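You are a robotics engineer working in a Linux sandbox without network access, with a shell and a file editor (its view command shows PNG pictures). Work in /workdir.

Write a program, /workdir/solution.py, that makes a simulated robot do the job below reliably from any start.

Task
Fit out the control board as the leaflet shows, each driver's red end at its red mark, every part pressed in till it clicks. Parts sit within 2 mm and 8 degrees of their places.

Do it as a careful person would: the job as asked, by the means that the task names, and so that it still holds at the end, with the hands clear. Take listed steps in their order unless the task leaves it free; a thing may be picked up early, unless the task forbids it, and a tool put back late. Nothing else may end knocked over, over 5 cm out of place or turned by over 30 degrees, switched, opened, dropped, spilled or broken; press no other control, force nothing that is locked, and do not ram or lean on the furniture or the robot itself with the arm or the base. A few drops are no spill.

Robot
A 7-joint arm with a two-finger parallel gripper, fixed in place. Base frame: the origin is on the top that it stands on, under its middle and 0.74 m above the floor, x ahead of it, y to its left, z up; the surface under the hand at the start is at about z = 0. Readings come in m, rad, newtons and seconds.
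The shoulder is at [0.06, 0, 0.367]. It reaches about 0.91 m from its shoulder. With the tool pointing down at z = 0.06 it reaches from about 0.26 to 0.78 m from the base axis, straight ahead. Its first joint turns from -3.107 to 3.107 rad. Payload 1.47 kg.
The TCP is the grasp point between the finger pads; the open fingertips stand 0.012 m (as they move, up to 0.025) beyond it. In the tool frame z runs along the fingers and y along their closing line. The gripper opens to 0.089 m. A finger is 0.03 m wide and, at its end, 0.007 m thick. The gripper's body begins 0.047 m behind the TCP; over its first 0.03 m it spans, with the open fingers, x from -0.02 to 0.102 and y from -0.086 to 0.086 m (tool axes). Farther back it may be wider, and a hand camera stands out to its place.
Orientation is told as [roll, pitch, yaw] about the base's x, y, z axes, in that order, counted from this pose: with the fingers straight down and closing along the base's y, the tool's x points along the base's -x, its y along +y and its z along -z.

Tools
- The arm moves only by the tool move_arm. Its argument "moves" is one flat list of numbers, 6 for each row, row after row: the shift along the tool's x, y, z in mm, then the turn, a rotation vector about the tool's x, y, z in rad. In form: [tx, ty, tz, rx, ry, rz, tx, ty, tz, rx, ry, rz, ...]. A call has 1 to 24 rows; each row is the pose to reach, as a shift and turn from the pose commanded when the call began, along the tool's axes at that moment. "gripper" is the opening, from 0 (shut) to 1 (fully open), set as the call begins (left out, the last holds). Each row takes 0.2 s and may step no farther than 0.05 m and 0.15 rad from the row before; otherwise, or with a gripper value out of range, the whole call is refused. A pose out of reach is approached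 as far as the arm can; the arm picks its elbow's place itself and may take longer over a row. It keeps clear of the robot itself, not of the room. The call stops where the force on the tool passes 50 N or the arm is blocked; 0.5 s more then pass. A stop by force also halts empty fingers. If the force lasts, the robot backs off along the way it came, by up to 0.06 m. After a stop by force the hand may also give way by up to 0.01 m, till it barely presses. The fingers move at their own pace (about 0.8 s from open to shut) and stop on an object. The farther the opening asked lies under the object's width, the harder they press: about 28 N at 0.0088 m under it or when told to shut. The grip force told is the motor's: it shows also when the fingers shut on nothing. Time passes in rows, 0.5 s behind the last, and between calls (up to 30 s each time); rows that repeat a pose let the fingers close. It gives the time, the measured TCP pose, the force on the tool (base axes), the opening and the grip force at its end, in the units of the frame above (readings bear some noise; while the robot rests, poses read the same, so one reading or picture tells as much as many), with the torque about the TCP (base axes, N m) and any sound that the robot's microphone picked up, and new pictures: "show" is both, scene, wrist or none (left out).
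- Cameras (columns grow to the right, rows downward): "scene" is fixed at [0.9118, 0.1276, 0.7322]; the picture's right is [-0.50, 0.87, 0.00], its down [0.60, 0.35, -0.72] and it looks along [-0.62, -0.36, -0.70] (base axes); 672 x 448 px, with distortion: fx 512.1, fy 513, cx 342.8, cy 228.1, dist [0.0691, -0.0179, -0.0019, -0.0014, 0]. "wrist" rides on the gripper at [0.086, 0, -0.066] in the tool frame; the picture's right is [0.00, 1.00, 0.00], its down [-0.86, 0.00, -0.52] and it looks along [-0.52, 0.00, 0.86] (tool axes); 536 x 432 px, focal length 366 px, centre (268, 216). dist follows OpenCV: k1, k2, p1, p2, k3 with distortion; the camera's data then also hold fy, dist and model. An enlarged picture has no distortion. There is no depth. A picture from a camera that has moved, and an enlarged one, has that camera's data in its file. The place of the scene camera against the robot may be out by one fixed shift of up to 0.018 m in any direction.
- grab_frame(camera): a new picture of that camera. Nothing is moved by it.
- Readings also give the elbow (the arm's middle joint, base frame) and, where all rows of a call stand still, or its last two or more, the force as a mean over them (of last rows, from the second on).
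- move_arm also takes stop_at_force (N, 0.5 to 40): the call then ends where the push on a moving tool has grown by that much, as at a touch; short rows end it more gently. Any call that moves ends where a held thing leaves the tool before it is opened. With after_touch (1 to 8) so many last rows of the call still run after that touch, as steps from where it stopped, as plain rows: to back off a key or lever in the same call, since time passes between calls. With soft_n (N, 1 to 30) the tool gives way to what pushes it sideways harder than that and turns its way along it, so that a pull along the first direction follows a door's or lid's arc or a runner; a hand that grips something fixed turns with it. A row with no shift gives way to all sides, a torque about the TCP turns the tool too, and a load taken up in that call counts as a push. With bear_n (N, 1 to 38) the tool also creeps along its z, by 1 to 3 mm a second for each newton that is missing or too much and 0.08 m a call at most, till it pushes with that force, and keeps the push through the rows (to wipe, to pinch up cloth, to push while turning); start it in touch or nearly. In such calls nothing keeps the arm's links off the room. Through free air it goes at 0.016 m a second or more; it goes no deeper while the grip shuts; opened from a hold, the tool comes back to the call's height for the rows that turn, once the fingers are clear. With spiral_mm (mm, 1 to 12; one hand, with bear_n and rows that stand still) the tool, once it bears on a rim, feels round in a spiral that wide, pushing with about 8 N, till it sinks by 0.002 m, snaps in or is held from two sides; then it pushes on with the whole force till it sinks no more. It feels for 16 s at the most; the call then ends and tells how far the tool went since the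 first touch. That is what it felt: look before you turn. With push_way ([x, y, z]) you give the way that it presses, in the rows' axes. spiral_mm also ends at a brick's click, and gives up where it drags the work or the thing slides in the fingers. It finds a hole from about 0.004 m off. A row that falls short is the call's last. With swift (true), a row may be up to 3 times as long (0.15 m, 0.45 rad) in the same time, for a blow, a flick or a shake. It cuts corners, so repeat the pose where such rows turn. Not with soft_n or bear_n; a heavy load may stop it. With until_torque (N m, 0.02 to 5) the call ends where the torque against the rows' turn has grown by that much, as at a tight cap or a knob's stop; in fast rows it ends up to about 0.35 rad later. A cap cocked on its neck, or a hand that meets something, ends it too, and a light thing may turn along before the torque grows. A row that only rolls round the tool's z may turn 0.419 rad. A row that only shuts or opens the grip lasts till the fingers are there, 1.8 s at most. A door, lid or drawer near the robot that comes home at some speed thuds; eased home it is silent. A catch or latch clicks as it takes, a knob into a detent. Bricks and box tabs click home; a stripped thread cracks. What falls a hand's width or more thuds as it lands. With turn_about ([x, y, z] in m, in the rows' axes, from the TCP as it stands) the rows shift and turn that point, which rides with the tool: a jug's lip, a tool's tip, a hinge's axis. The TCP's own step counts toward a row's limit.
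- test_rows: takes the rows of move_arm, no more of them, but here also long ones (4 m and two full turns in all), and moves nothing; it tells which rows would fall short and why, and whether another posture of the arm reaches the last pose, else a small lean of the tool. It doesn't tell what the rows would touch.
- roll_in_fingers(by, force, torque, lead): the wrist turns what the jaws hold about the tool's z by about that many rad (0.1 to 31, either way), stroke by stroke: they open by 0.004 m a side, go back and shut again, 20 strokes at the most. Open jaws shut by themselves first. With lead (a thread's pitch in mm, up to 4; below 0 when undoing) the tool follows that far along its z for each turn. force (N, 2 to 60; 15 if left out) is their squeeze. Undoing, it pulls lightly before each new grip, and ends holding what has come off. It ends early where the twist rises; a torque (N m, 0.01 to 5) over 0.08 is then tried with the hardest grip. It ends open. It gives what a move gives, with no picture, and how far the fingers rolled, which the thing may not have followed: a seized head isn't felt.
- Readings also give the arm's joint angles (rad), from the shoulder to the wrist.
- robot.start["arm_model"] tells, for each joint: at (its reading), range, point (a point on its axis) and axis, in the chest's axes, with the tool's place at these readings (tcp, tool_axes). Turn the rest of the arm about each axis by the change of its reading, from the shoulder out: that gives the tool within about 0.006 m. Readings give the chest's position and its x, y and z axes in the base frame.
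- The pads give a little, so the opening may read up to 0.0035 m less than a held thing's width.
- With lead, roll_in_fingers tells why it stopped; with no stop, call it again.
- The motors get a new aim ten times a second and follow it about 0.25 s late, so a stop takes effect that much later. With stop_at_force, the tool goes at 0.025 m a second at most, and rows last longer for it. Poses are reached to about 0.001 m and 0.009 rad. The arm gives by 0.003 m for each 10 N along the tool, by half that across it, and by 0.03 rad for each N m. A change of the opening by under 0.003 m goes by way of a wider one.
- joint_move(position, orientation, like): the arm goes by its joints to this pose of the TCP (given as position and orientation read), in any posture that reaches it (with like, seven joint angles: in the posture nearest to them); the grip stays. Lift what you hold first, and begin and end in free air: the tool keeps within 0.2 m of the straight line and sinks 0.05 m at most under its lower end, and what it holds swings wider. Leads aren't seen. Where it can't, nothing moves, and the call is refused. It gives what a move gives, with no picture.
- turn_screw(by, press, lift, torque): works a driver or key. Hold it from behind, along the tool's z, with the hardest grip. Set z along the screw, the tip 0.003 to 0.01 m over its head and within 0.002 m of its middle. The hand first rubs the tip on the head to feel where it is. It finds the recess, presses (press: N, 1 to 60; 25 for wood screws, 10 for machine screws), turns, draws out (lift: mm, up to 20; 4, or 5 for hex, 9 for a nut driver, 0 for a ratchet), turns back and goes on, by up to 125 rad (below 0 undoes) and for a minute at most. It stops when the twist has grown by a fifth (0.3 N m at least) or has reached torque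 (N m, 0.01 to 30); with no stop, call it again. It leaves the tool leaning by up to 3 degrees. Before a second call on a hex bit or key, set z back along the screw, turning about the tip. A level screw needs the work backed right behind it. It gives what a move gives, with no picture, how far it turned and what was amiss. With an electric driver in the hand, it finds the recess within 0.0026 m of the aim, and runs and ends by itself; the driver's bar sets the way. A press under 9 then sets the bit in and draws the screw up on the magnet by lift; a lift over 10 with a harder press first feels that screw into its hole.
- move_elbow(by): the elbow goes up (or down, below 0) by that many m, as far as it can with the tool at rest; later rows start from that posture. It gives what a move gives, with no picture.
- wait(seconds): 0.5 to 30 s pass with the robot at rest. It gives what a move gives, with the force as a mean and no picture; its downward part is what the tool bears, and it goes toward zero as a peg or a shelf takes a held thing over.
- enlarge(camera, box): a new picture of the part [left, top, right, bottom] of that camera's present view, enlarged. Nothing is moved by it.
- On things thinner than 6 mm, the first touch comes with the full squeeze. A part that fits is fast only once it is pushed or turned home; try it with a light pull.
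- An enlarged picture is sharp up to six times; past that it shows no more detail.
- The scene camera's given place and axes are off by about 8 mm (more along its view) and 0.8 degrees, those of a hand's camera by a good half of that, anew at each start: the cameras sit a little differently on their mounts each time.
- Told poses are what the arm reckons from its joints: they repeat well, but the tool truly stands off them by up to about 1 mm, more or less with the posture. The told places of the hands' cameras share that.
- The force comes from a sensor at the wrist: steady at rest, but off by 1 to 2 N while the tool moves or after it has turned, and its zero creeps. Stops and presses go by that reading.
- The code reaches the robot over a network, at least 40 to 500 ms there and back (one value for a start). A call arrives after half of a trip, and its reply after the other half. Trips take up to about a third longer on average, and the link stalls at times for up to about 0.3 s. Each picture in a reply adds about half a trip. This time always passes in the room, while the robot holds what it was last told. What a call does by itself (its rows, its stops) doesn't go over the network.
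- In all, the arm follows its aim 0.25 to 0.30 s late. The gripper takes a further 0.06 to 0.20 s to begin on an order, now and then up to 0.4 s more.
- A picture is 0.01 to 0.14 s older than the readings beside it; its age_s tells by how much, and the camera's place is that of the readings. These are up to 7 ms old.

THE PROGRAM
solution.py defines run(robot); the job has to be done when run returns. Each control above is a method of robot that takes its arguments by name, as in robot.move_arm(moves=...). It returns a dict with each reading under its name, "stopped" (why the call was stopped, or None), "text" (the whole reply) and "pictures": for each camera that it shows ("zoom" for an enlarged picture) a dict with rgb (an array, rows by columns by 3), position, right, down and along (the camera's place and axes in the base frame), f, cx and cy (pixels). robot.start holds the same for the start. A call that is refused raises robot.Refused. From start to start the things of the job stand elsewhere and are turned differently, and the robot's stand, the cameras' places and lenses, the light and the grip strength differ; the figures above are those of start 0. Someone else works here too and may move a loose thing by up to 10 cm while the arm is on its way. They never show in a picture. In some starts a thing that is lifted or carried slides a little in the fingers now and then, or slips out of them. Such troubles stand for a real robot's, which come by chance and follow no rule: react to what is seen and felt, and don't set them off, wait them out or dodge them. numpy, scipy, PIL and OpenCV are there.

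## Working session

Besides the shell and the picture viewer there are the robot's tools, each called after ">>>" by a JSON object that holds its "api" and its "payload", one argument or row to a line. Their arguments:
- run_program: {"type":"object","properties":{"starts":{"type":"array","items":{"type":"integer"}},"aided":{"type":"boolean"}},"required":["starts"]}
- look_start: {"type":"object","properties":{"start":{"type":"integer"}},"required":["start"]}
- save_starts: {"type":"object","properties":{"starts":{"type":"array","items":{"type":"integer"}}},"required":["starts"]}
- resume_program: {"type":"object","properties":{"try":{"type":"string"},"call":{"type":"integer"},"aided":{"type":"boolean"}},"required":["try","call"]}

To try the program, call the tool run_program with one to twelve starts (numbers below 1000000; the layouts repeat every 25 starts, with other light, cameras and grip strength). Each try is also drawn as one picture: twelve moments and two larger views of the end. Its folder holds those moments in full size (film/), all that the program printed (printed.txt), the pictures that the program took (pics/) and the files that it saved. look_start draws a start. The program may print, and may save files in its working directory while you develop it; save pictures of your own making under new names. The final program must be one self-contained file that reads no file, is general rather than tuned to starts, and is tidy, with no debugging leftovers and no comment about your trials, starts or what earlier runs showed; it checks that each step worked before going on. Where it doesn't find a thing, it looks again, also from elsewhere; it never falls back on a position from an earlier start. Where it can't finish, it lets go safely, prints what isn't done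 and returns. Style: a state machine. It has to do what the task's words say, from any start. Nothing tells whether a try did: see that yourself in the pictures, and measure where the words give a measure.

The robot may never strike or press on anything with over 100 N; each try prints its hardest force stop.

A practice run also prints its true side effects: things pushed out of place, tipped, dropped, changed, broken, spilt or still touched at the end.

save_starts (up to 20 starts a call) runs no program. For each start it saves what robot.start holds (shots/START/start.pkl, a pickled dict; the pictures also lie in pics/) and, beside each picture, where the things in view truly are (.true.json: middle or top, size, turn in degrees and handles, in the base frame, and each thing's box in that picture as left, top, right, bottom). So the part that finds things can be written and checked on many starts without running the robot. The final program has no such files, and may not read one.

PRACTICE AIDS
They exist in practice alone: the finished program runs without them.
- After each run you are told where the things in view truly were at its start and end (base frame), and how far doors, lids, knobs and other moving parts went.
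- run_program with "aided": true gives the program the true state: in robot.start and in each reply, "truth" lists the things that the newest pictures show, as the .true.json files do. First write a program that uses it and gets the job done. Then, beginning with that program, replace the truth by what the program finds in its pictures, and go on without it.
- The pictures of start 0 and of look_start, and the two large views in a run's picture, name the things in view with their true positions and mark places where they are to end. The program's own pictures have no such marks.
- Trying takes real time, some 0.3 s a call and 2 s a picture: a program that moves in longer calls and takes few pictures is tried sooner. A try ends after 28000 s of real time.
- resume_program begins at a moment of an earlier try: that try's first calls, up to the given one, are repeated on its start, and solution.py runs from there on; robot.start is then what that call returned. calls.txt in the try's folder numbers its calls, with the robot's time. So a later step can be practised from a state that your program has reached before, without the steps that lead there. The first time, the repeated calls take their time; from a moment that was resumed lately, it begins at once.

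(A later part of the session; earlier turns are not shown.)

```bash
cd /workdir; cat src/30_vision.py
```

```text
# ----------------------------------------------------------------------------
# Vision: pictures, and fitting the shapes to them.
# ----------------------------------------------------------------------------


def ramp(x, width):
    return np.clip(0.5 + x / width, 0, 1)


def likeness(hsv, material):
    """How much pixels look like a material (an index, or an array of them), from 0 to 1."""
    hue, spread, s0, s1, v0, v1 = np.moveaxis(LOOK_TABLE[material], -1, 0)
    h, s, v = np.moveaxis(hsv, -1, 0)
    return (ramp(spread - np.abs((h - hue + 180) % 360 - 180), 8) * ramp(np.minimum(s - s0, s1 - s), 0.12)
            * ramp(v - v0, 0.06) * ramp(v1 - v, 0.12) * ramp(GREENEST[material] - s * np.cos((h - 120) * DEG), 0.06))


def to_hsv(image):
    return cv2.cvtColor(np.maximum(image, 1e-3), cv2.COLOR_RGB2HSV)


def first_hit(things, eye, rays):
    """How far, in its own lengths, each ray goes before it meets one of the things."""
    depth, directions = np.full(len(rays), np.inf), unit(rays)
    for thing in things:
        shape, offset = thing.kind.shape, thing.middle - eye
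        near = np.flatnonzero(offset @ offset - np.maximum(directions @ offset, 0) ** 2 < shape.radius ** 2)
        if len(near):
            hits = shape.cast(apply(inverse(thing.T), eye), rays[near] @ thing.T[:3, :3])[0]
            depth[near] = np.minimum(depth[near], hits)
    return depth


class View:
    """A picture with the pose of its camera (x right, y down, z ahead)."""

    def __init__(self, picture, correction=None, gains=1.0):
        self.rgb, self.gains = picture["rgb"], gains
        self.height, self.width = self.rgb.shape[:2]
        u, _, vt = np.linalg.svd(np.column_stack([picture[k] for k in ("right", "down", "along")]))
        self.told = pose(u @ vt, 1000 * np.asarray(picture["position"]))
        self.T = self.told if correction is None else self.told @ correction
        self.f, self.centre = picture["f"], np.array([picture["cx"], picture["cy"]]) - 0.5
        self.tool = self.told @ inverse(CAMERA)
        self.hiding = []   # known things that may hide others
        self.blurred = {}

    @property
    def eye(self):
        return self.T[:3, 3]

    def image(self, blur=0.7):
        if blur not in self.blurred:
            self.blurred[blur] = cv2.GaussianBlur(self.rgb * np.float32(self.gains / 255), (0, 0), blur)
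        return self.blurred[blur]

    def sample(self, uv, blur=0.7):
        uv = uv.astype(np.float32)
        return cv2.remap(self.image(blur), uv[..., 0], uv[..., 1], cv2.INTER_LINEAR, borderMode=cv2.BORDER_REPLICATE)

    def likeness(self, points, material):
        """How much the picture looks like a material at a grid of points."""
        return likeness(to_hsv(self.sample(self.project(points), 1.0)), MATERIALS.index(material))

    def project(self, points):
        local = (points - self.eye) @ self.T[:3, :3]
        return self.centre + self.f * local[..., :2] / np.maximum(local[..., 2:], 1.0)

    def rays(self, uv):
        xy = (uv - self.centre) / self.f
        return np.concatenate([xy, np.ones_like(xy[..., :1])], -1) @ self.T[:3, :3].T

    def on_level(self, uv, z):
        rays = self.rays(np.asarray(uv, float))
        return self.eye + rays * ((z - self.eye[2]) / np.minimum(rays[..., 2:], -1e-3))

    def shows(self, uv, margin=0):
        return ((uv >= margin) & (uv <= [self.width - 1 - margin, self.height - 1 - margin])).all(-1)

    def scale_at(self, point):
        """Pixels to the mm."""
        return self.f / max((point - self.eye) @ self.T[:3, 2], 1.0)

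    def hidden_from(self, rays):
        """How far along each ray a known thing begins to hide the rest."""
        return first_hit(self.hiding, self.eye, rays)

    def sees(self, points, margin=0):
        """Which of the points are in the picture and not behind a known thing."""
        seen = self.shows(self.project(points), margin)
        seen[seen] = self.hidden_from(points[seen] - self.eye) > 1
        return seen


class Edges:
    """The edge points of a shape that a view should show, and where the picture has them."""

    def __init__(self, shape, T, view, limit=500):
        self.view, self.shape = view, shape
        eye = apply(inverse(T), view.eye)
        sight = unit(eye - shape.edge)
        facing1, facing2 = (sight * shape.side1).sum(1) > 0, (sight * shape.side2).sum(1) > 0
        index = np.flatnonzero((facing1 | facing2) & view.shows(view.project(apply(T, shape.edge)), 4))
        if len(index) > 2 * limit:
            index = index[np.linspace(0, len(index) - 1, 2 * limit).astype(int)]
        index = index[shape.cast(eye, shape.edge[index] - eye, 0.03)[0] > 1]
        index = index[view.hidden_from(apply(T, shape.edge[index]) - view.eye) > 0.994]
        points, outward = shape.edge[index], shape.side1[index] + shape.side2[index]
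        across = unit(np.cross(shape.along[index], sight[index]))
        across *= np.where((across * outward).sum(1) < 0, -1, 1)[:, None]
        step = across * 1.5 / view.scale_at(T[:3, 3])
        faces = []
        for side in (-step, step):
            depth, hit, axis = shape.cast(eye, points + side - eye)
            faces.append(np.where(np.isfinite(depth), 3 * shape.material[hit] + axis, 0))
        keep = faces[0] != faces[1]
        crease = (facing1 & facing2)[index, None]
        self.rounding = (np.where(crease, unit(outward), across) - outward)[keep]
        self.index, self.across = index[keep], across[keep]
        self.inner, self.outer = faces[0][keep] // 3, faces[1][keep] // 3
        self.points = points[keep] + self.rounding * shape.bevel[shape.edge_box[self.index], None]

    def search(self, T, reach):
        """Look across each edge, up to reach mm to both sides, for the best step of colour."""
        view, rows = self.view, np.arange(len(self.index))
        uv = view.project(apply(T, self.points))
        tangent = unit(view.project(apply(T, self.points + 0.1 * self.shape.along[self.index])) - uv)
        normal = tangent[:, ::-1] * [-1, 1]
        normal *= np.sign(((view.project(apply(T, self.points + 0.1 * self.across)) - uv) * normal).sum(1))[:, None]
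        self.reach = max(reach * view.scale_at(T[:3, 3]), 1.5)
        pitch = 0.5 if self.reach < 7 else 1.0
        offsets = pitch * np.arange(-math.ceil(self.reach / pitch) - 5, math.ceil(self.reach / pitch) + 6)
        line = uv[:, None] + offsets[:, None] * normal[:, None]
        profile = sum(view.sample(line + k * tangent[:, None]) for k in (-1.5, 0, 1.5)) / 3
        slope = np.linalg.norm(profile[:, 2:] - profile[:, :-2], axis=2)[:, 3:-3] / (2 * pitch)
        hsv = to_hsv(profile)
        inside = likeness(hsv, self.inner[:, None]) - likeness(hsv, self.outer[:, None])
        agreement = np.clip(inside[:, :-10] - inside[:, 10:], -0.2, 1)
        peak = slope[:, 1:-1] * (slope[:, 1:-1] >= np.maximum(slope[:, 2:], slope[:, :-2]))
        offsets = offsets[5:-5]
        merit = np.sqrt(peak) * (0.3 + agreement) * np.exp(-(offsets / self.reach) ** 2)
        best = merit.argmax(1)
        a, b, c = (slope[rows, best + k] for k in range(3))
        self.miss = offsets[best] + pitch * np.clip(0.5 * (a - c) / np.minimum(a - 2 * b + c, -1e-9), -0.5, 0.5)
        self.found, self.normal = uv + self.miss[:, None] * normal, normal
        self.strength = np.clip(peak[rows, best] / 0.012 - 0.4, 0, 1)
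        self.weight = self.strength * (0.25 + 0.75 * np.maximum(agreement[rows, best], 0))
        self.weight *= np.where(self.inner == self.outer, 0.5, 1)

    def linearised(self, T):
        """Residuals in pixels, and their derivatives by a twist of the shape."""
        view, points = self.view, apply(T, self.points)
        local = (points - view.eye) @ view.T[:3, :3]
        xy = local[:, :2] / local[:, 2:]
        gradient = (np.c_[self.normal, -(self.normal * xy).sum(1)] * view.f / local[:, 2:]) @ view.T[:3, :3].T
        residual = ((view.centre + view.f * xy - self.found) * self.normal).sum(1)
        return residual, np.c_[gradient, np.cross(points - T[:3, 3], gradient)]


def stiffness(shift, twist, axes=None):
    """The weight matrix of a prior with these standard deviations (along the given axes)."""
    axes = np.kron(np.eye(2), np.eye(3) if axes is None else axes)
    return axes @ np.diag(1 / np.r_[np.broadcast_to(shift, 3), np.broadcast_to(twist, 3)] ** 2) @ axes.T


def fit_edges(shape, T, views, prior, reaches, anchor=None, limit=500):
    """Move a shape till its edges lie on those in the views. Gives the pose, its weight matrix
    and the share of the edges that were found in place."""
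    anchor = T if anchor is None else anchor
    weight, support = prior, 0.0
    for reach in reaches:
        sets = [e for e in (Edges(shape, T, view, limit) for view in views) if len(e.index) > 5]
        if not sets:
            break
        for edges in sets:
            edges.search(T, reach)
        residual, jacobian = (np.concatenate(x) for x in zip(*(e.linearised(T) for e in sets)))
        trust = np.concatenate([e.weight for e in sets])
        scale = np.concatenate([np.full(len(e.index), max(e.reach / 4, 0.5)) for e in sets])
        offset, step = difference(T, anchor), np.zeros(6)
        for widen in (3, 2, 1.5, 1, 1, 1):
            w = 0.1 * trust / ((widen * scale) ** 2 + (residual + jacobian @ step) ** 2)
            weight = (jacobian.T * w) @ jacobian + prior
            step = -np.linalg.solve(weight, (jacobian.T * w) @ residual + prior @ offset)
        T = nudged(T, step)
        counts = np.concatenate([np.where(e.inner == e.outer, 0.3, 1) for e in sets])
        close = np.exp(-((residual + jacobian @ step) / np.maximum(2 * scale, 1.5)) ** 2)
        support = np.average(close * np.concatenate([e.strength for e in sets]), weights=counts)
    return T, weight, support


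class Patch:
    """A square of a view about a point, resampled, for comparing areas of colour with a shape."""

    def __init__(self, view, middle, radius, cell):
        self.view, self.middle, self.cell = view, middle, cell
        self.pitch = cell * view.scale_at(middle)
        steps = np.arange(-round(radius / cell), round(radius / cell) + 1) * self.pitch
        self.uv = view.project(middle) + np.stack(np.meshgrid(steps, steps), -1)
        self.hsv = to_hsv(view.sample(self.uv, max(0.7, round(0.8 * self.pitch) / 2)))
        self.rays = view.rays(self.uv)
        self.hidden = view.hidden_from(self.rays.reshape(-1, 3)).reshape(self.uv.shape[:2])
        self.usable = view.shows(self.uv) & (self.hidden > (middle - view.eye) @ view.T[:3, 2])
        self.maps = {}

    def likeness(self, material):
        if material not in self.maps:
            self.maps[material] = likeness(self.hsv, material)
        return self.maps[material]

    def draw(self, shape, T):
        """The materials that the shape would show: a window of the patch, and its labels."""
        cells = (self.view.project(apply(T, shape.corners.reshape(-1, 3))) - self.uv[0, 0]) / self.pitch
        x0, y0 = np.clip(np.floor(cells.min(0)), 0, len(self.uv) - 1).astype(int)
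        x1, y1 = np.clip(np.ceil(cells.max(0)), 0, len(self.uv) - 1).astype(int) + 1
        window = np.s_[y0:y1, x0:x1]
        depth, hit, _ = shape.cast(apply(inverse(T), self.view.eye), self.rays[window].reshape(-1, 3) @ T[:3, :3])
        seen = np.isfinite(depth) & (depth < self.hidden[window].ravel())
        return window, np.where(seen, shape.material[hit], 0).reshape(y1 - y0, x1 - x0)

    def gain(self, material, colours):
        """What each cell speaks for showing this material rather than the background."""
        key = (material, colours)
        if key not in self.maps:
            claimed = np.max([self.likeness(c) for c in colours], axis=0)
            own = self.likeness(material)
            if COLOURED[material]:
                gain = own + claimed - 1
            elif MATERIALS[material] == "metal":
                gain = 0 * own
            else:
                gain = 0.6 * own * (1 - claimed) - 0.3
            self.maps[key] = (gain * self.usable).astype(np.float32)
        return self.maps[key]

    def slide(self, shape, T, colours):
        """Slide the shape over the patch to where it suits best. Gives its merit and pose."""
        window, labels = self.draw(shape, T)
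        total = sum(cv2.matchTemplate(self.gain(m, colours), (labels == m).astype(np.float32), cv2.TM_CCORR)
                    for m in set(shape.material))
        _, merit, _, (x, y) = cv2.minMaxLoc(total)
        shift = self.view.T[:3, :2] @ [x - window[1].start, y - window[0].start] * self.cell
        return merit * self.cell ** 2, shifted(T, shift)

    def compare(self, shape, T, colours):
        """The merit of a pose (mm^2), and how well the area of the shape's own colour is matched (0 to 1)."""
        window, labels = self.draw(shape, T)
        merit = sum(self.gain(m, colours)[window][labels == m].sum() for m in set(shape.material))
        own = ((labels == colours[0]) & self.usable[window]).astype(np.uint8)
        near = cv2.dilate(np.pad(own, 6), np.ones((13, 13), np.uint8)) > 0
        seen = np.pad(self.likeness(colours[0]) * self.usable, 6)
        seen = seen[window[0].start:window[0].stop + 12, window[1].start:window[1].stop + 12]
        other = np.pad((labels != colours[0]) & (labels > 0), 6)
        common = (seen * np.pad(own, 6)).sum()
        return merit * self.cell ** 2, common / max(own.sum() + (seen * (near & ~other)).sum() - common, 1)


def find_footprints(kind, views, centre, reach, yaws, cell=3.0):
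    """Places where the views, laid flat, show the footprint of a kind: (score, pose), the best first."""
    material, level, granted, rectangles = FOOTPRINTS[kind]
    steps = np.arange(-reach, reach + 1, cell)
    grid = np.stack([*np.meshgrid(steps + centre[0], steps + centre[1]), np.full((len(steps),) * 2, level)], -1)
    total, count = np.zeros((2, len(steps), len(steps)), np.float32)
    for view in views:
        seen = view.sees(view.on_level(view.project(grid), 0), 2)
        total += seen * view.likeness(grid, material)
        count += seen
    evidence = 2 * np.where(count > 0, total / np.maximum(count, 1), np.float32(granted)) - 1
    spans = [(weight, *box(material, x, y, 0)[1:3]) for weight, x, y in rectangles]
    size = round(max(np.linalg.norm(np.maximum(np.abs(lo), np.abs(hi))) for _, lo, hi in spans) / cell)
    offsets = np.stack(np.meshgrid(*[np.arange(-size, size + 1) * cell] * 2), -1)
    scores = []
    for yaw in yaws:
        local = offsets @ turn(EZ * yaw)[:2, :2]
        template = sum(weight * ramp(np.minimum(local - lo[:2], hi[:2] - local).min(-1), cell) for weight, lo, hi in spans)
        template /= np.abs(template).sum()
        scores.append(cv2.filter2D(evidence, -1, template.astype(np.float32), borderType=cv2.BORDER_REPLICATE))
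    best, which = np.max(scores, 0), np.argmax(scores, 0)
    peaks = np.argwhere(best >= cv2.dilate(best, np.ones((9, 9), np.uint8)))
    peaks = sorted(map(tuple, peaks), key=lambda p: -best[p])[:12]
    return [(best[p], flat_pose(*grid[p][:2], yaws[which[p]])) for p in peaks]


def centred_leaflet(T, views):
    """A pose of the leaflet's face, slid along its foot to where the views show most paper."""
    x, z = np.meshgrid(np.arange(-500, 501, 2.0), np.arange(6, 60, 4.0))
    grid = apply(T, np.stack([x, 0 * x, z], -1))
    evidence = sum(view.sees(grid, 2) * (view.likeness(grid, "paper") - 0.4) for view in views).sum(0)
    width = round(LEAFLET.shape.high[0])
    return shifted(T, T[:3, 0] * x[0, np.convolve(evidence, np.ones(width), "same").argmax()])


def distinct(candidates, count, apart):
    """The best of these (merit, pose) whose orientations lie apart."""
    kept = []
    for merit, T in sorted(candidates, key=lambda c: -c[0]):
        if all(np.sum(T[:3, :3] * other[:3, :3]) < 1 + 2 * math.cos(apart) for _, other in kept):
            kept.append((merit, T))
            if len(kept) == count:
                break
    return kept


class Match:
    """A pose of a part that has been fitted to a view, and how well it suits."""

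    def __init__(self, kind, T, view, prior, reaches, anchor=None, limit=500, patch=None):
        self.kind, self.view = kind, view
        self.T, self.weight, self.support = fit_edges(kind.shape, T, [view], prior, reaches, anchor, limit)
        patch = patch or Patch(view, apply(self.T, kind.shape.middle), kind.shape.radius + 3, 0.3)
        self.area, self.overlap = patch.compare(kind.shape, self.T, kind.colours)
        self.quality = self.overlap * (0.5 + 0.5 * self.support)
        self.merit = self.area + 150 * self.support
        self.good = self.quality > 0.5 and self.support > 0.6
        self.followed = self.good or self.support > 0.72   # enough for a part that was expected there


def recognise(kind, view, middle, orientations):
    """The pose, near a point and near one of the orientations, in which a part suits the view best."""
    shape = kind.shape
    coarse, fine = (Patch(view, middle, shape.radius + 11, cell) for cell in (0.8, 0.35))
    tries = [coarse.slide(shape, pose(R, middle - R @ shape.middle), kind.colours) for R in orientations]
    prior = stiffness((1.5, 1.5, 5.0), 0.12, view.T[:3, :3])
    rough = [Match(kind, T, view, prior, (1.5, 0.8), limit=120, patch=fine) for _, T in distinct(tries, 12, 0.3)]

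    def best_of(poses):
        return max((Match(kind, T, view, prior, (1.0, 0.6, 0.35), patch=fine) for T in poses), key=lambda m: m.merit)

    best = best_of(T for _, T in distinct([(m.merit, m.T) for m in rough], 4, 0.2))
    return best_of(best.T @ twin for twin in kind.twins)
```

```bash
cd /workdir; cat src/20_models.py; cat dev/hooks.py dev/hooks2.py
```

```text
# ----------------------------------------------------------------------------
# The things: their looks and measures.
# ----------------------------------------------------------------------------

# Hue and its tolerance (degrees), range of saturation, range of brightness,
# all after the picture has been balanced on the table top.
LOOKS = {
    "none": (0, 400, 9, 9, 9, 9),
    "blue": (220, 19, 0.36, 9, 0.02, 9),
    "gold": (38, 18, 0.52, 9, 0.08, 9),
    "red": (2, 14, 0.45, 9, 0.10, 9),
    "yellow": (47, 11, 0.55, 9, 0.15, 9),
    "green": (122, 23, 0.34, 9, 0.10, 9),
    "orange": (24, 12, 0.58, 9, 0.12, 9),
    "purple": (278, 28, 0.22, 9, 0.06, 9),
    "teal": (193, 13, 0.40, 9, 0.06, 9),
    "pcb": (125, 45, 0.24, 9, -9, 0.50),
    "white": (0, 400, -9, 0.25, 0.58, 9),
    "black": (0, 400, -9, 0.32, -9, 0.30),
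    "metal": (0, 400, -9, 0.45, -9, 9),
    "grey": (0, 400, -9, 0.24, 0.12, 9),
    "paper": (0, 400, -9, 0.35, 0.30, 9),
    "hole": (0, 400, -9, 9, -9, 0.10),
}
MATERIALS = list(LOOKS)
LOOK_TABLE = np.array(list(LOOKS.values()), np.float32)
COLOURED = LOOK_TABLE[:, 1] < 30
GREENEST = np.array([0.07 if m in ("white", "grey", "paper") else 9 for m in LOOKS], np.float32)   # the table has 0.14
TABLE_COLOUR = np.array([0.47, 0.50, 0.41], np.float32)
FILM = 0.02   # the thickness given to prints and labels


class Kind:
    """A sort of thing: what it looks like, and the room that it takes."""

    def __init__(self, name, boxes, solid=None, berth=0.8, spacing=1.0):
        self.name, self.shape = name, Shape(boxes, spacing)
        self.solid = Solid.of(solid or [b for b in boxes if min(np.subtract(b[2], b[1])) > 2 * FILM], berth)
        self.colours = tuple(m for m in dict.fromkeys(self.shape.material) if COLOURED[m])


class PartKind(Kind):
    """A part for the board. Its frame lies in the face that meets the socket, z up.

    handles: (number of a box of the solid, axis along which the fingers close, cost of using it).
    """

    def __init__(self, name, boxes, solid, handles, symmetric=False):
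        super().__init__(name, boxes, solid, spacing=0.7)
        self.handles, self.symmetric = handles, symmetric
        self.perches = []   # poses in which it may lie over the corner of a rack, x pointing out
        self.points = self.shape.corners.reshape(-1, 3)
        self.foot = -self.shape.low[2]   # how far it reaches into its socket
        body = pose(position=self.solid.middle[0])   # the twins are the half turns that leave its body as it is
        self.twins = [body @ pose(turn(axis * math.pi)) @ inverse(body) for axis in (0 * EX, EX, EY, EZ)]
        volumes = np.prod(self.shape.hi - self.shape.lo, axis=1)
        self.centroid = np.average((self.shape.lo + self.shape.hi) / 2, axis=0, weights=volumes)
        self.rests = []   # (pose on a level top, angle by which it may be tipped), upright first
        for down in sorted(np.unique(ConvexHull(self.points).equations[:, :3].round(3), axis=0), key=lambda n: n[2]):
            R = aligning(unit(down), -EZ)
            points, centroid = self.points @ R.T, R @ self.centroid
            floor = points[:, 2].min()
            outline = cv2.convexHull(points[points[:, 2] < floor + 0.1, :2].astype(np.float32))
            margin = cv2.pointPolygonTest(outline, tuple(centroid[:2]), True)
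            if margin > 0.3 and all(R[2] @ other[2, :3] < 0.997 for other, _ in self.rests):
                self.rests.append((pose(R, (*-centroid[:2], -floor)), math.atan2(margin, centroid[2] - floor)))

    def lowest(self, T):
        return apply(T, self.points)[:, 2].min()


def driver(name, sink, pcb):
    boxes = [box(sink, 11.0, (-8.6, 5.35), (4.1, 6.25)),
             box(pcb, 15.25, (-10.2, 6.6), (2.45, 4.1), 0.15), box("red", 15.25, (6.6, 10.2), (2.45, 4.1), 0.15)]
    boxes += [box(sink, 11.0, span(-1.63 + (k - 2.5) * 2.6, 1.06), (6.25, 17.0), 0.1) for k in range(6)]
    for x in (-6.35, 6.35):
        boxes.append(box("black", span(x, 2.5), 20.4, (0, 2.45), 0.15))
        boxes += [box("gold", span(x, 0.72), span((k - 3.5) * 2.54, 0.72), (-6.1, 0)) for k in range(8)]
    solid = [box(sink, 11.0, (-8.6, 5.35), (4.1, 17.0)), box(pcb, 15.2, 20.3, (0, 4.1)),
             box("gold", 13.4, 18.5, (-6.1, 0))]
    return PartKind(name, boxes, solid, [(0, 0, 0.0), (0, 1, 0.1), (1, 0, 0.5), (1, 1, 0.5)])


def fuse(name, colour):
    boxes = [box(colour, 19.0, 4.05, (0, 10.3), 0.48), box(colour, 19.08, 5.29, (10.3, 12.3), 0.48),
             box("metal", span(-4.64, 5.24), 0.7, (-6.5, 0)), box("metal", span(4.64, 5.24), 0.7, (-6.5, 0))]
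    solid = [box(colour, 19.0, 4.6, (0, 12.3)), box("metal", 14.5, 0.7, (-6.5, 0))]
    kind = PartKind(name, boxes, solid, [(0, 0, 0.0), (0, 1, 0.0)], symmetric=True)
    for flat, _ in sorted(kind.rests, key=lambda rest: rest[1])[-2:]:
        flat = flat_pose(0, 0, -heading(flat[:3, 2])) @ flat
        kind.perches.append(shifted(flat, -EX * apply(flat, (0, 0, 11.8))[0]))
    return kind


def plug(name, poles):
    half = 1.5 + 2.54 * poles
    boxes = [box("green", 2 * half, (-8.0, 7.06), (0, 12.1), 0.55),
             box("green", (1.04 - half, half - 3.8), 5.92, (-7.9, 0), 0.3),
             box("green", (half - 1.68, half - 0.19), (0.9, 3.1), (-7.9, 0), 0.3)]
    solid = list(boxes)
    for x in (np.arange(poles) - (poles - 1) / 2) * 5.08:
        boxes.append(box("black", span(x, 3.3), span(1.24, 4.5), (12.1, 12.1 + FILM)))
        boxes.append(box("metal", span(x, 3.35), (-8.0 - FILM, -8.0), span(7.05, 3.48)))
    return PartKind(name, boxes, solid, [(0, 0, 0.0), (0, 1, 0.0)])


def relay():
    solid = [box("orange", 29.05, 13.1, (0, 17.3), 1.0), box("metal", span(-10.0, 0.8), 6.5, (-6.1, 0)),
             box("metal", span(7.0, 6.5), 0.8, (-6.1, 0))]
    mark = box("black", span(9.58, 4.74), 8.9, (17.3, 17.3 + FILM))
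    return PartKind("relay", solid + [mark], solid, [(0, 1, 0.0), (0, 0, 0.2)])


def stick():
    boxes = [box("purple", 17.85, 8.8, (0, 33.8), 1.86), box("metal", 12.0, 4.5, (-10.0, 0))]
    return PartKind("stick", boxes, boxes, [(0, 1, 0.0), (0, 0, 0.2)], symmetric=True)


AXIS_DRIVER, EXTRUDER_DRIVER = driver("axis driver", "blue", "white"), driver("extruder driver", "gold", "black")
RED_FUSE, YELLOW_FUSE = fuse("red fuse", "red"), fuse("yellow fuse", "yellow")
NARROW_PLUG, WIDE_PLUG = plug("narrow plug", 2), plug("wide plug", 4)
RELAY, STICK = relay(), stick()
PART_KINDS = (AXIS_DRIVER, EXTRUDER_DRIVER, RED_FUSE, YELLOW_FUSE, NARROW_PLUG, WIDE_PLUG, RELAY, STICK)

# The board's frame lies on the table under its middle: x from socket X to E1, y toward the red marks.
PCB_TOP = 11.15


class Socket:
    """A place on the board: the part that it takes, and the pose that the part has in it."""

    def __init__(self, name, kind, x, y, size, material, holes):
        self.name, self.kind, top = name, kind, PCB_TOP + size[2]
        self.seat = pose(position=(x, y, top))
        self.boxes = [box(material, span(x, size[0]), span(y, size[1]), (PCB_TOP, top))]
        self.boxes += [box("hole", span(x + dx, wide), span(y + dy, deep), (top, top + FILM))
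                       for dx, dy, wide, deep in holes]


def driver_socket(name, kind, x):
    return Socket(name, kind, x, 27, (18.07, 23.25, 8.36), "black", [(dx, 0, 2.35, 19.8) for dx in (-6.35, 6.35)])


def fuse_socket(name, kind, x):
    return Socket(name, kind, x, -6, (22.07, 9.09, 9.86), "black", [(0, 0, 16.0, 2.27)])


def plug_socket(name, kind, x):
    half = kind.shape.high[0]
    return Socket(name, kind, x, -36, (2 * half + 4.27, 11.1, 10.93), "green",
                  [(-1.41, 0, 2 * half - 3.29, 7.38), (half - 0.91, 2.0, 2.9, 3.85)])


# In the order of the leaflet's steps.
SOCKETS = (
    driver_socket("X", AXIS_DRIVER, -58), driver_socket("Y", AXIS_DRIVER, -29), driver_socket("Z", AXIS_DRIVER, 0),
    driver_socket("E0", EXTRUDER_DRIVER, 29), driver_socket("E1", EXTRUDER_DRIVER, 58),
    fuse_socket("20 A", YELLOW_FUSE, -24), fuse_socket("10 A", RED_FUSE, -58),
    plug_socket("HOT END", NARROW_PLUG, -16), plug_socket("FAN", NARROW_PLUG, 17),
    plug_socket("24 V IN", WIDE_PLUG, -55),
    Socket("RELAY", RELAY, 55, -35, (31.05, 15.07, 7.92), "black", [(-10, 0, 2.3, 8.4), (7, 0, 8.4, 2.3)]),
    Socket("USB", STICK, 58, -10, (16.06, 8.9, 12.9), "metal", [(0, 0, 13.5, 6.0)]),
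)


def board():
    def label(colour, x, y):
        return box(colour, span(x, 18.1), y, (PCB_TOP, PCB_TOP + FILM))

    rim = (0.3, PCB_TOP + 1.65)
    boxes = [box("pcb", 162, 106, (0.3, PCB_TOP)), box("black", span(16, 14), span(-6, 14), (0.3, PCB_TOP + 1.35))]
    boxes += [b for socket in SOCKETS for b in socket.boxes]
    for k, x in enumerate(range(-58, 59, 29)):
        boxes += [label("blue" if k < 3 else "yellow", x, (7.37, 14.48)),
                  box("red", span(x, 18.0), (38.68, 44.56), (PCB_TOP, PCB_TOP + 2.7))]
    boxes += [label("red", -58, (-18.57, -11.46)), label("yellow", -24, (-18.57, -11.46))]
    for side in (-1, 1):
        boxes += [box("teal", 171.9, span(side * 55.48, 4.95), rim, 0.5), box("teal", span(side * 83.47, 4.95), 106, rim, 0.5),
                  box("teal", span(side * 97, 22), 23.85, (0.3, 4.65), 0.5)]
    solid = [b for b in boxes if min(np.subtract(b[2], b[1])) > 2 * FILM]
    solid += [box("metal", span(x, 7), span(48.5, 7), (0, PCB_TOP + 11)) for x in (-43.5, -14.5, 14.5, 43.5)]
    solid += [box("metal", span(x, 11), 11, (0, 8)) for x in (-99, 99)]
    solid += [box("metal", span(x, 6), span(y, 6), (0, PCB_TOP + 2.5)) for x in (-75, 75) for y in (-47, 47)]
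    solid += [box("metal", span(32, 10), span(-5.9, 5), (0, PCB_TOP + 4))]
    return Kind("board", boxes, solid, spacing=1.5)


BOARD = board()
TABLE = Solid.of([box("none", 4000, 4000, (-100, 0))], 0.3)
RACK_TOP = 15.0
RACK = Kind("rack", [box("grey", 160, 38, (0, RACK_TOP))], spacing=2.0)

# The leaflet's frame lies in the middle of its foot, z up its face, which leans back.
LEAFLET_LEAN = pose(turn(-EX * 26.8 * DEG))
LEAFLET = Kind("leaflet", [box("paper", 420, (0, 1), (0, 297))], [box("paper", 420, (0, 170), (0, 297))],
               berth=5.0, spacing=6.0)

# What tells a thing from above: a material, its height, the likeness granted to what cannot be seen,
# and rectangles (weight, x, y) that add up.
FOOTPRINTS = {
    BOARD: ("teal", PCB_TOP, 0.0, [(-0.3, 200, 144), (1.3, 174, 118), (-1.15, 158, 102), (0.6, (86, 108), 24),
                                   (0.6, (-108, -86), 24)]),
    RACK: ("grey", RACK_TOP, 0.5, [(-0.6, 180, 58), (1.6, 160, 38)]),
    LEAFLET: ("paper", 0.0, 0.5, [(-0.7, 480, 40), (1.7, 420, (0, 20))]),
}

# In the base frame: the robot's own plate, foot, column and pole.
STAND = Kind("stand", [box("black", 274, (-130, 210), (67, 101)), box("grey", 220, 110, (0, 67)),
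                       box("grey", 184, 184, (0, 67)), box("grey", 110, 220, (0, 67)),
                       box("white", span(60, 104), 104, (101, 330)), box("white", (-50, 10), 70, (101, 170)),
                       box("black", span(-80, 60), span(150, 60), (0, 1200))], berth=3.0, spacing=50.0)

# In the board's frame: the part of the bench that belongs to this job. The arm stays inside FENCE.
WORK_AREA = np.array([[-430, -300], [520, 300]])
FENCE = Kind("fence", [box("none", 3000, (390, 500), (0, 1500)), box("none", (610, 700), 3000, (0, 1500))], spacing=1e3)


def fingertip(opening):
    """How far the fingertips stand beyond the TCP; they swing on an arc."""
    return 25.2 - 55 + math.sqrt(55 ** 2 - min(opening / 2 - 8.5, 36) ** 2)


@functools.lru_cache(maxsize=None)
def hand(opening, sweep=0):
    """The gripper with its camera, in the tool's frame, and the room that it takes to open by sweep more."""
    inner, tip = opening / 2, fingertip(opening)
    fingers, berths = [], []
    for side in (-1, 1):
        for x, outer, z, berth in ((30, 6, (-38, 0), 0.0), (17, 15, (-45, -6), 0.0), (26, 24, (-72, -38), 1.0),
                                   (14, 52, (-95, -53), 1.5)):
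            fingers.append(box("black", x, sorted((side * inner, side * (inner + outer + sweep / 2))), np.add(z, tip)))
            berths.append(berth)
    body = [box("white", 50, 102, (-80, -46)), box("white", 76, 104, (-200, -80)), box("black", (-57, -30), 35, (-115, -75)),
            box("black", (70, 92), 28, (-84, -52)), box("black", (90, 103), 28, (-84, -59)),
            box("black", (30, 80), 14, (-128, -70))]
    return Kind("hand", fingers, fingers + body, berth=np.r_[berths, [2.5] * len(body)], spacing=100.0)

# ---- development hooks (not part of the final program) ----
import time, pickle, os
np.set_printoptions(precision=2, suppress=True, linewidth=170)
_LOG = open("log.txt", "w"); _T0 = time.time(); _N = [0]
def log(*a): _LOG.write(" ".join(["%5.0f" % (time.time() - _T0)] + [str(x) for x in a]) + "\n"); _LOG.flush()
def pstr(T): return "(%.1f %.1f %.1f) yaw %.1f tilt %.1f" % (*T[:3, 3], heading(T[:3, 0]) / DEG, math.acos(np.clip(abs(T[2, 2]), 0, 1)) / DEG if T[2,2]<0 and False else math.acos(np.clip(T[2, 2], -1, 1)) / DEG)
def overlay(view, items, name, text=""):
    im = np.ascontiguousarray((255 * np.clip(view.rgb * (view.gains / 255), 0, 1) ** .75).astype("u1"))
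    for shape, T in items:
        e = Edges(shape, T, view, 3000)
        for p in view.project(apply(T, e.points)): cv2.circle(im, tuple(int(round(v * 16)) for v in p), 10, (255, 0, 255), -1, cv2.LINE_AA, 4)
    _N[0] += 1; os.makedirs("dbg", exist_ok=True)
    cv2.putText(im, f"{_N[0]} {name} {text}", (3, 14), 0, 0.5, (255, 255, 0), 1)
    cv2.imwrite(f"dbg/{_N[0]:03d}_{name}.jpg", im[:, :, ::-1]); return _N[0]
def dump(n, view, **more):
    hid = [(t.kind.name, t.T, t.kind.shape.boxes if t.kind.name in ("hand", "stray") else None) for t in view.hiding]
    pickle.dump(dict(rgb=cv2.imencode(".png", view.rgb)[1], T=view.T, told=view.told, f=view.f, centre=view.centre, gains=view.gains, hiding=hid, **more), open(f"dbg/{n:03d}.pkl", "wb"))
def hook(cls, name):
    def deco(fn):
        old = getattr(cls, name)
        setattr(cls, name, lambda self, *a, **k: fn(old, self, *a, **k))
    return deco
_LAST = {}
@hook(Sight, "view_of")
def _(old, self, *a, **k):
    _LAST["view"] = v = old(self, *a, **k); return v
@hook(Sight, "snap")
def _(old, self):
    _LAST["wide"] = v = old(self); return v
@hook(Sight, "settle")
def _(old, self, m, view):
    r = old(self, m, view); _LAST["match"] = (m, r); return r
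@hook(Sight, "identify")
def _(old, self, wide, pixel, kinds):
    t = time.time(); part = old(self, wide, pixel, kinds)
    if kinds:
        m0, m = _LAST["match"]; v = _LAST["view"]
        n = overlay(v, [(m.kind.shape, m.T)], "id", "%s q%.2f s%.2f %s" % (m.kind.name, m.quality, m.support, "rest" if m is not m0 else "FREE"))
        dump(n, v, kinds=[k.name for k in kinds], middle=wide.on_level(pixel, 10), kind=m.kind.name, pose=m.T)
        log(f"  #{n} id", m.kind.name if part else "STRAY " + m.kind.name, "mid", apply(m.T, m.kind.shape.middle).round(1), "yaw %.0f tilt %.0f" % (heading(m.T[:3, 0]) / DEG, math.acos(np.clip(m.T[2, 2], -1, 1)) / DEG),
            "q %.2f s %.2f (free %.2f %.2f low %.1f)" % (m.quality, m.support, m0.quality, m0.support, m0.kind.lowest(m0.T)), "rest" if m is not m0 else "FREE", "d %.0f" % np.linalg.norm(m.T[:3, 3] - v.eye), "%.1fs" % (time.time() - t))
    return part
@hook(Sight, "scan")
def _(old, self, *a, **k):
    r = old(self, *a, **k); w = self.world; v = _LAST["wide"]
    n = overlay(v, [(t.kind.shape, t.T) for t in w.things()], "scan"); dump(n, v, things=[(t.kind.name, t.T) for t in w.things()])
    log(f"#{n} scan: loose", len(w.loose), "racks", len(w.racks), "strays", len(w.strays)); return r
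@hook(Sight, "find_board")
def _(old, self):
    r = old(self); w = self.world
    if r: overlay(_LAST["view"], [(BOARD.shape, w.board.T)], "board")
    log("board", r and pstr(w.board.T), "gains", self.gains); return r
@hook(Sight, "find_leaflet")
def _(old, self):
    r = old(self); w = self.world
    n = overlay(_LAST["view"], [(LEAFLET.shape, w.leaflet.T)] if r else [], "leaflet"); dump(n, _LAST["view"], board=w.board.T)
    log("leaflet", r and (pstr(w.leaflet.T), apply(w.leaflet.T @ inverse(LEAFLET_LEAN), (0, 96.5, 0)))); return r
@hook(Sight, "calibrate")
def _(old, self):
    r = old(self); log("calib", r, pstr(self.world.board.T), difference(self.correction, np.eye(4)) * [1, 1, 1, 1000, 1000, 1000]); return r
_fit = fit_edges
def fit_edges(shape, T, views, *a, **k):
    r = _fit(shape, T, views, *a, **k)
    if shape is BOARD.shape: log("   boardfit", r[0][:3, 3], "yaw %.2f" % (heading(r[0][:3, 0]) / DEG), "tilt", 1000 * r[0][2, :2], "s %.2f" % r[2])
    if shape is LEAFLET.shape: log("   leaffit", r[0][:3, 3], "s %.2f" % r[2], np.linalg.inv(r[1])[:2, :2].trace())
    return r
_ff = find_footprints
def find_footprints(kind, *a, **k):
    r = _ff(kind, *a, **k); log("   footprints", kind.name, [round(float(s), 2) for s, _ in r[:6]]); return r
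@hook(Arm, "swing")
def _(old, self, goal, joints):
    r = old(self, goal, joints)
    if not r or np.abs(self.joints - joints).max() > 0.25 or np.linalg.norm(self.force) > 4: log("   swing", r, joints, "got", self.joints, "F", self.force)
    return r

def tw(d): return "[%.2f %.2f %.2f | %.1f %.1f %.1f]" % (*d[:3], *(d[3:] / DEG))
def last_line(arm): return " ".join(l for l in arm.text.splitlines() if not l.startswith(("position", "orientation", "joint", "elbow", "chest", "ft_force", "gripper_", "wrist_t", "time_s"))).replace("the force on the tool changed by as much as was asked; the commanded pose now lies on the row's line, as far along as the tool got", "force")[:200]
def rel(T, seat): return tw(difference(inverse(seat) @ T, np.eye(4)))
@hook(Sight, "refit")
def _(old, self, part, T, *a, **k):
    m = old(self, part, T, *a, **k)
    n = overlay(m.view, [(m.kind.shape, m.T)], "refit", "q%.2f s%.2f" % (m.quality, m.support)); dump(n, m.view, kind=m.kind.name, pose=m.T, guess=T)
    _LAST["refit"] = m; _LAST["rtext"] = f"#{n} q %.2f s %.2f" % (m.quality, m.support)
    if not _LAST.get("gripping"): log("  refit", _LAST["rtext"], tw(difference(m.T, T)))
    return m
@hook(Sight, "measure_grip")
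def _(old, self):
    p = self.world.held; g = p.grip; _LAST["gripping"] = True; r = old(self); _LAST["gripping"] = False; job = _LAST["job"]
    log("  grip", _LAST["rtext"], "" if r else "BAD", "change", tw(difference(p.grip, g)), "w %.1f" % self.arm.opening, ("OFF " + rel(self.arm.tool @ p.grip, job.seat)) if _LAST["state"] in ("align", "feel") else ""); return r
@hook(Sight, "board_from_here")
def _(old, self, socket):
    r = old(self, socket); v = _LAST["view"]
    n = overlay(v, [(BOARD.shape, r)], "socket"); dump(n, v, board=r); _LAST["board"] = r
    log(f"  #{n} board here", tw(difference(r @ socket.seat, self.world.board.T @ socket.seat))); return r
@hook(Planner, "plan")
def _(old, self, part, *a, **k):
    t = time.time(); r = old(self, part, *a, **k)
    sl = lambda T: math.acos(np.clip(-T[2, 2], -1, 1)) / DEG
    log("  plan", part.kind.name, r and "w%.1f slant %.0f>%.0f final %s to %s grip %s" % (r.width, sl(r.taking.path()[2]) if r.taking else -1, sl(r.leaving.path()[2]), r.final, r.leaving.part_pose[:3, 3].round(), inverse(r.leaving.grasp)[:3, 3].round(1)), "%.1fs" % (time.time() - t)); return r
@hook(Arm, "note")
def _(old, self, reply):
    old(self, reply)
    if self.stopped and _LAST.get("state") != "press" or "heard" in self.text: log("   ! t%.0f" % reply["time_s"], self.tool[:3, 3], "F", self.force, last_line(self))
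    _LAST["time"] = reply["time_s"]
@hook(Arm, "grip")
def _(old, self, opening):
    old(self, opening)
    if abs(opening - self.opening) > 1: log("   fingers %.1f -> %.1f" % (opening, self.opening), "F", self.force)
_print = print
import sys, traceback
def print(*a):
    log("PRINT", *a); _print(*a)
    if sys.exc_info()[0] not in (None, Trouble): log("EXC", traceback.format_exc()); _print("EXC", traceback.format_exc()[-600:])
_CAP = [1300]
def _state(name):
    @hook(Job, name)
    def _(old, self, *a):
        _LAST["job"], _LAST["state"] = self, name
        if name not in ("choose", "plan", "arrive", "lift", "grasp"): log("==", name.upper(), self.socket.name if self.socket else "", "t%.0f" % _LAST["time"])
        if time.time() - _T0 > _CAP[0] and not self.world.held or time.time() - _T0 > _CAP[0] + 120: print("DEV CAP"); return None
        r = old(self, *a)
        if name == "press" and r == self.release: log("CLICK", self.socket.name, "cam %.0f" % (heading(inverse(self.world.board.T)[:3, :3] @ (apply(self.arm.tool, CAMERA[:3, 3]) - self.seat[:3, 3])) / DEG), tw(np.kron(np.eye(2), self.world.board.T[:3, :3].T) @ difference(self.arm.tool @ self.part.grip, self.seat)), "pokes", self.pokes)
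        if name == "release": log("SEATED", self.socket.name, "pokes", self.pokes, "carries", self.carries, rel(_LAST["refit"].T, self.sight.board_from_here(self.socket) @ inverse(self.world.board.T) @ self.part.T), self.socket in self.world.seated)
        return r
for _n in "choose inspect plan reach grasp bring set_down arrive align press feel release check search rake recover push_home finish replan give_up lift lay_down look_for_it".split():
    if hasattr(Job, _n): _state(_n)

@hook(Arm, "slide")
def _(old, self, *a, **k):
    r = old(self, *a, **k); job = _LAST.get("job")
    if job and _LAST["state"] == "press": log("   PRESS", k["stop_at_force"], "at", rel(self.tool @ job.part.grip, job.seat), "w %.1f" % self.opening)
    return r
```

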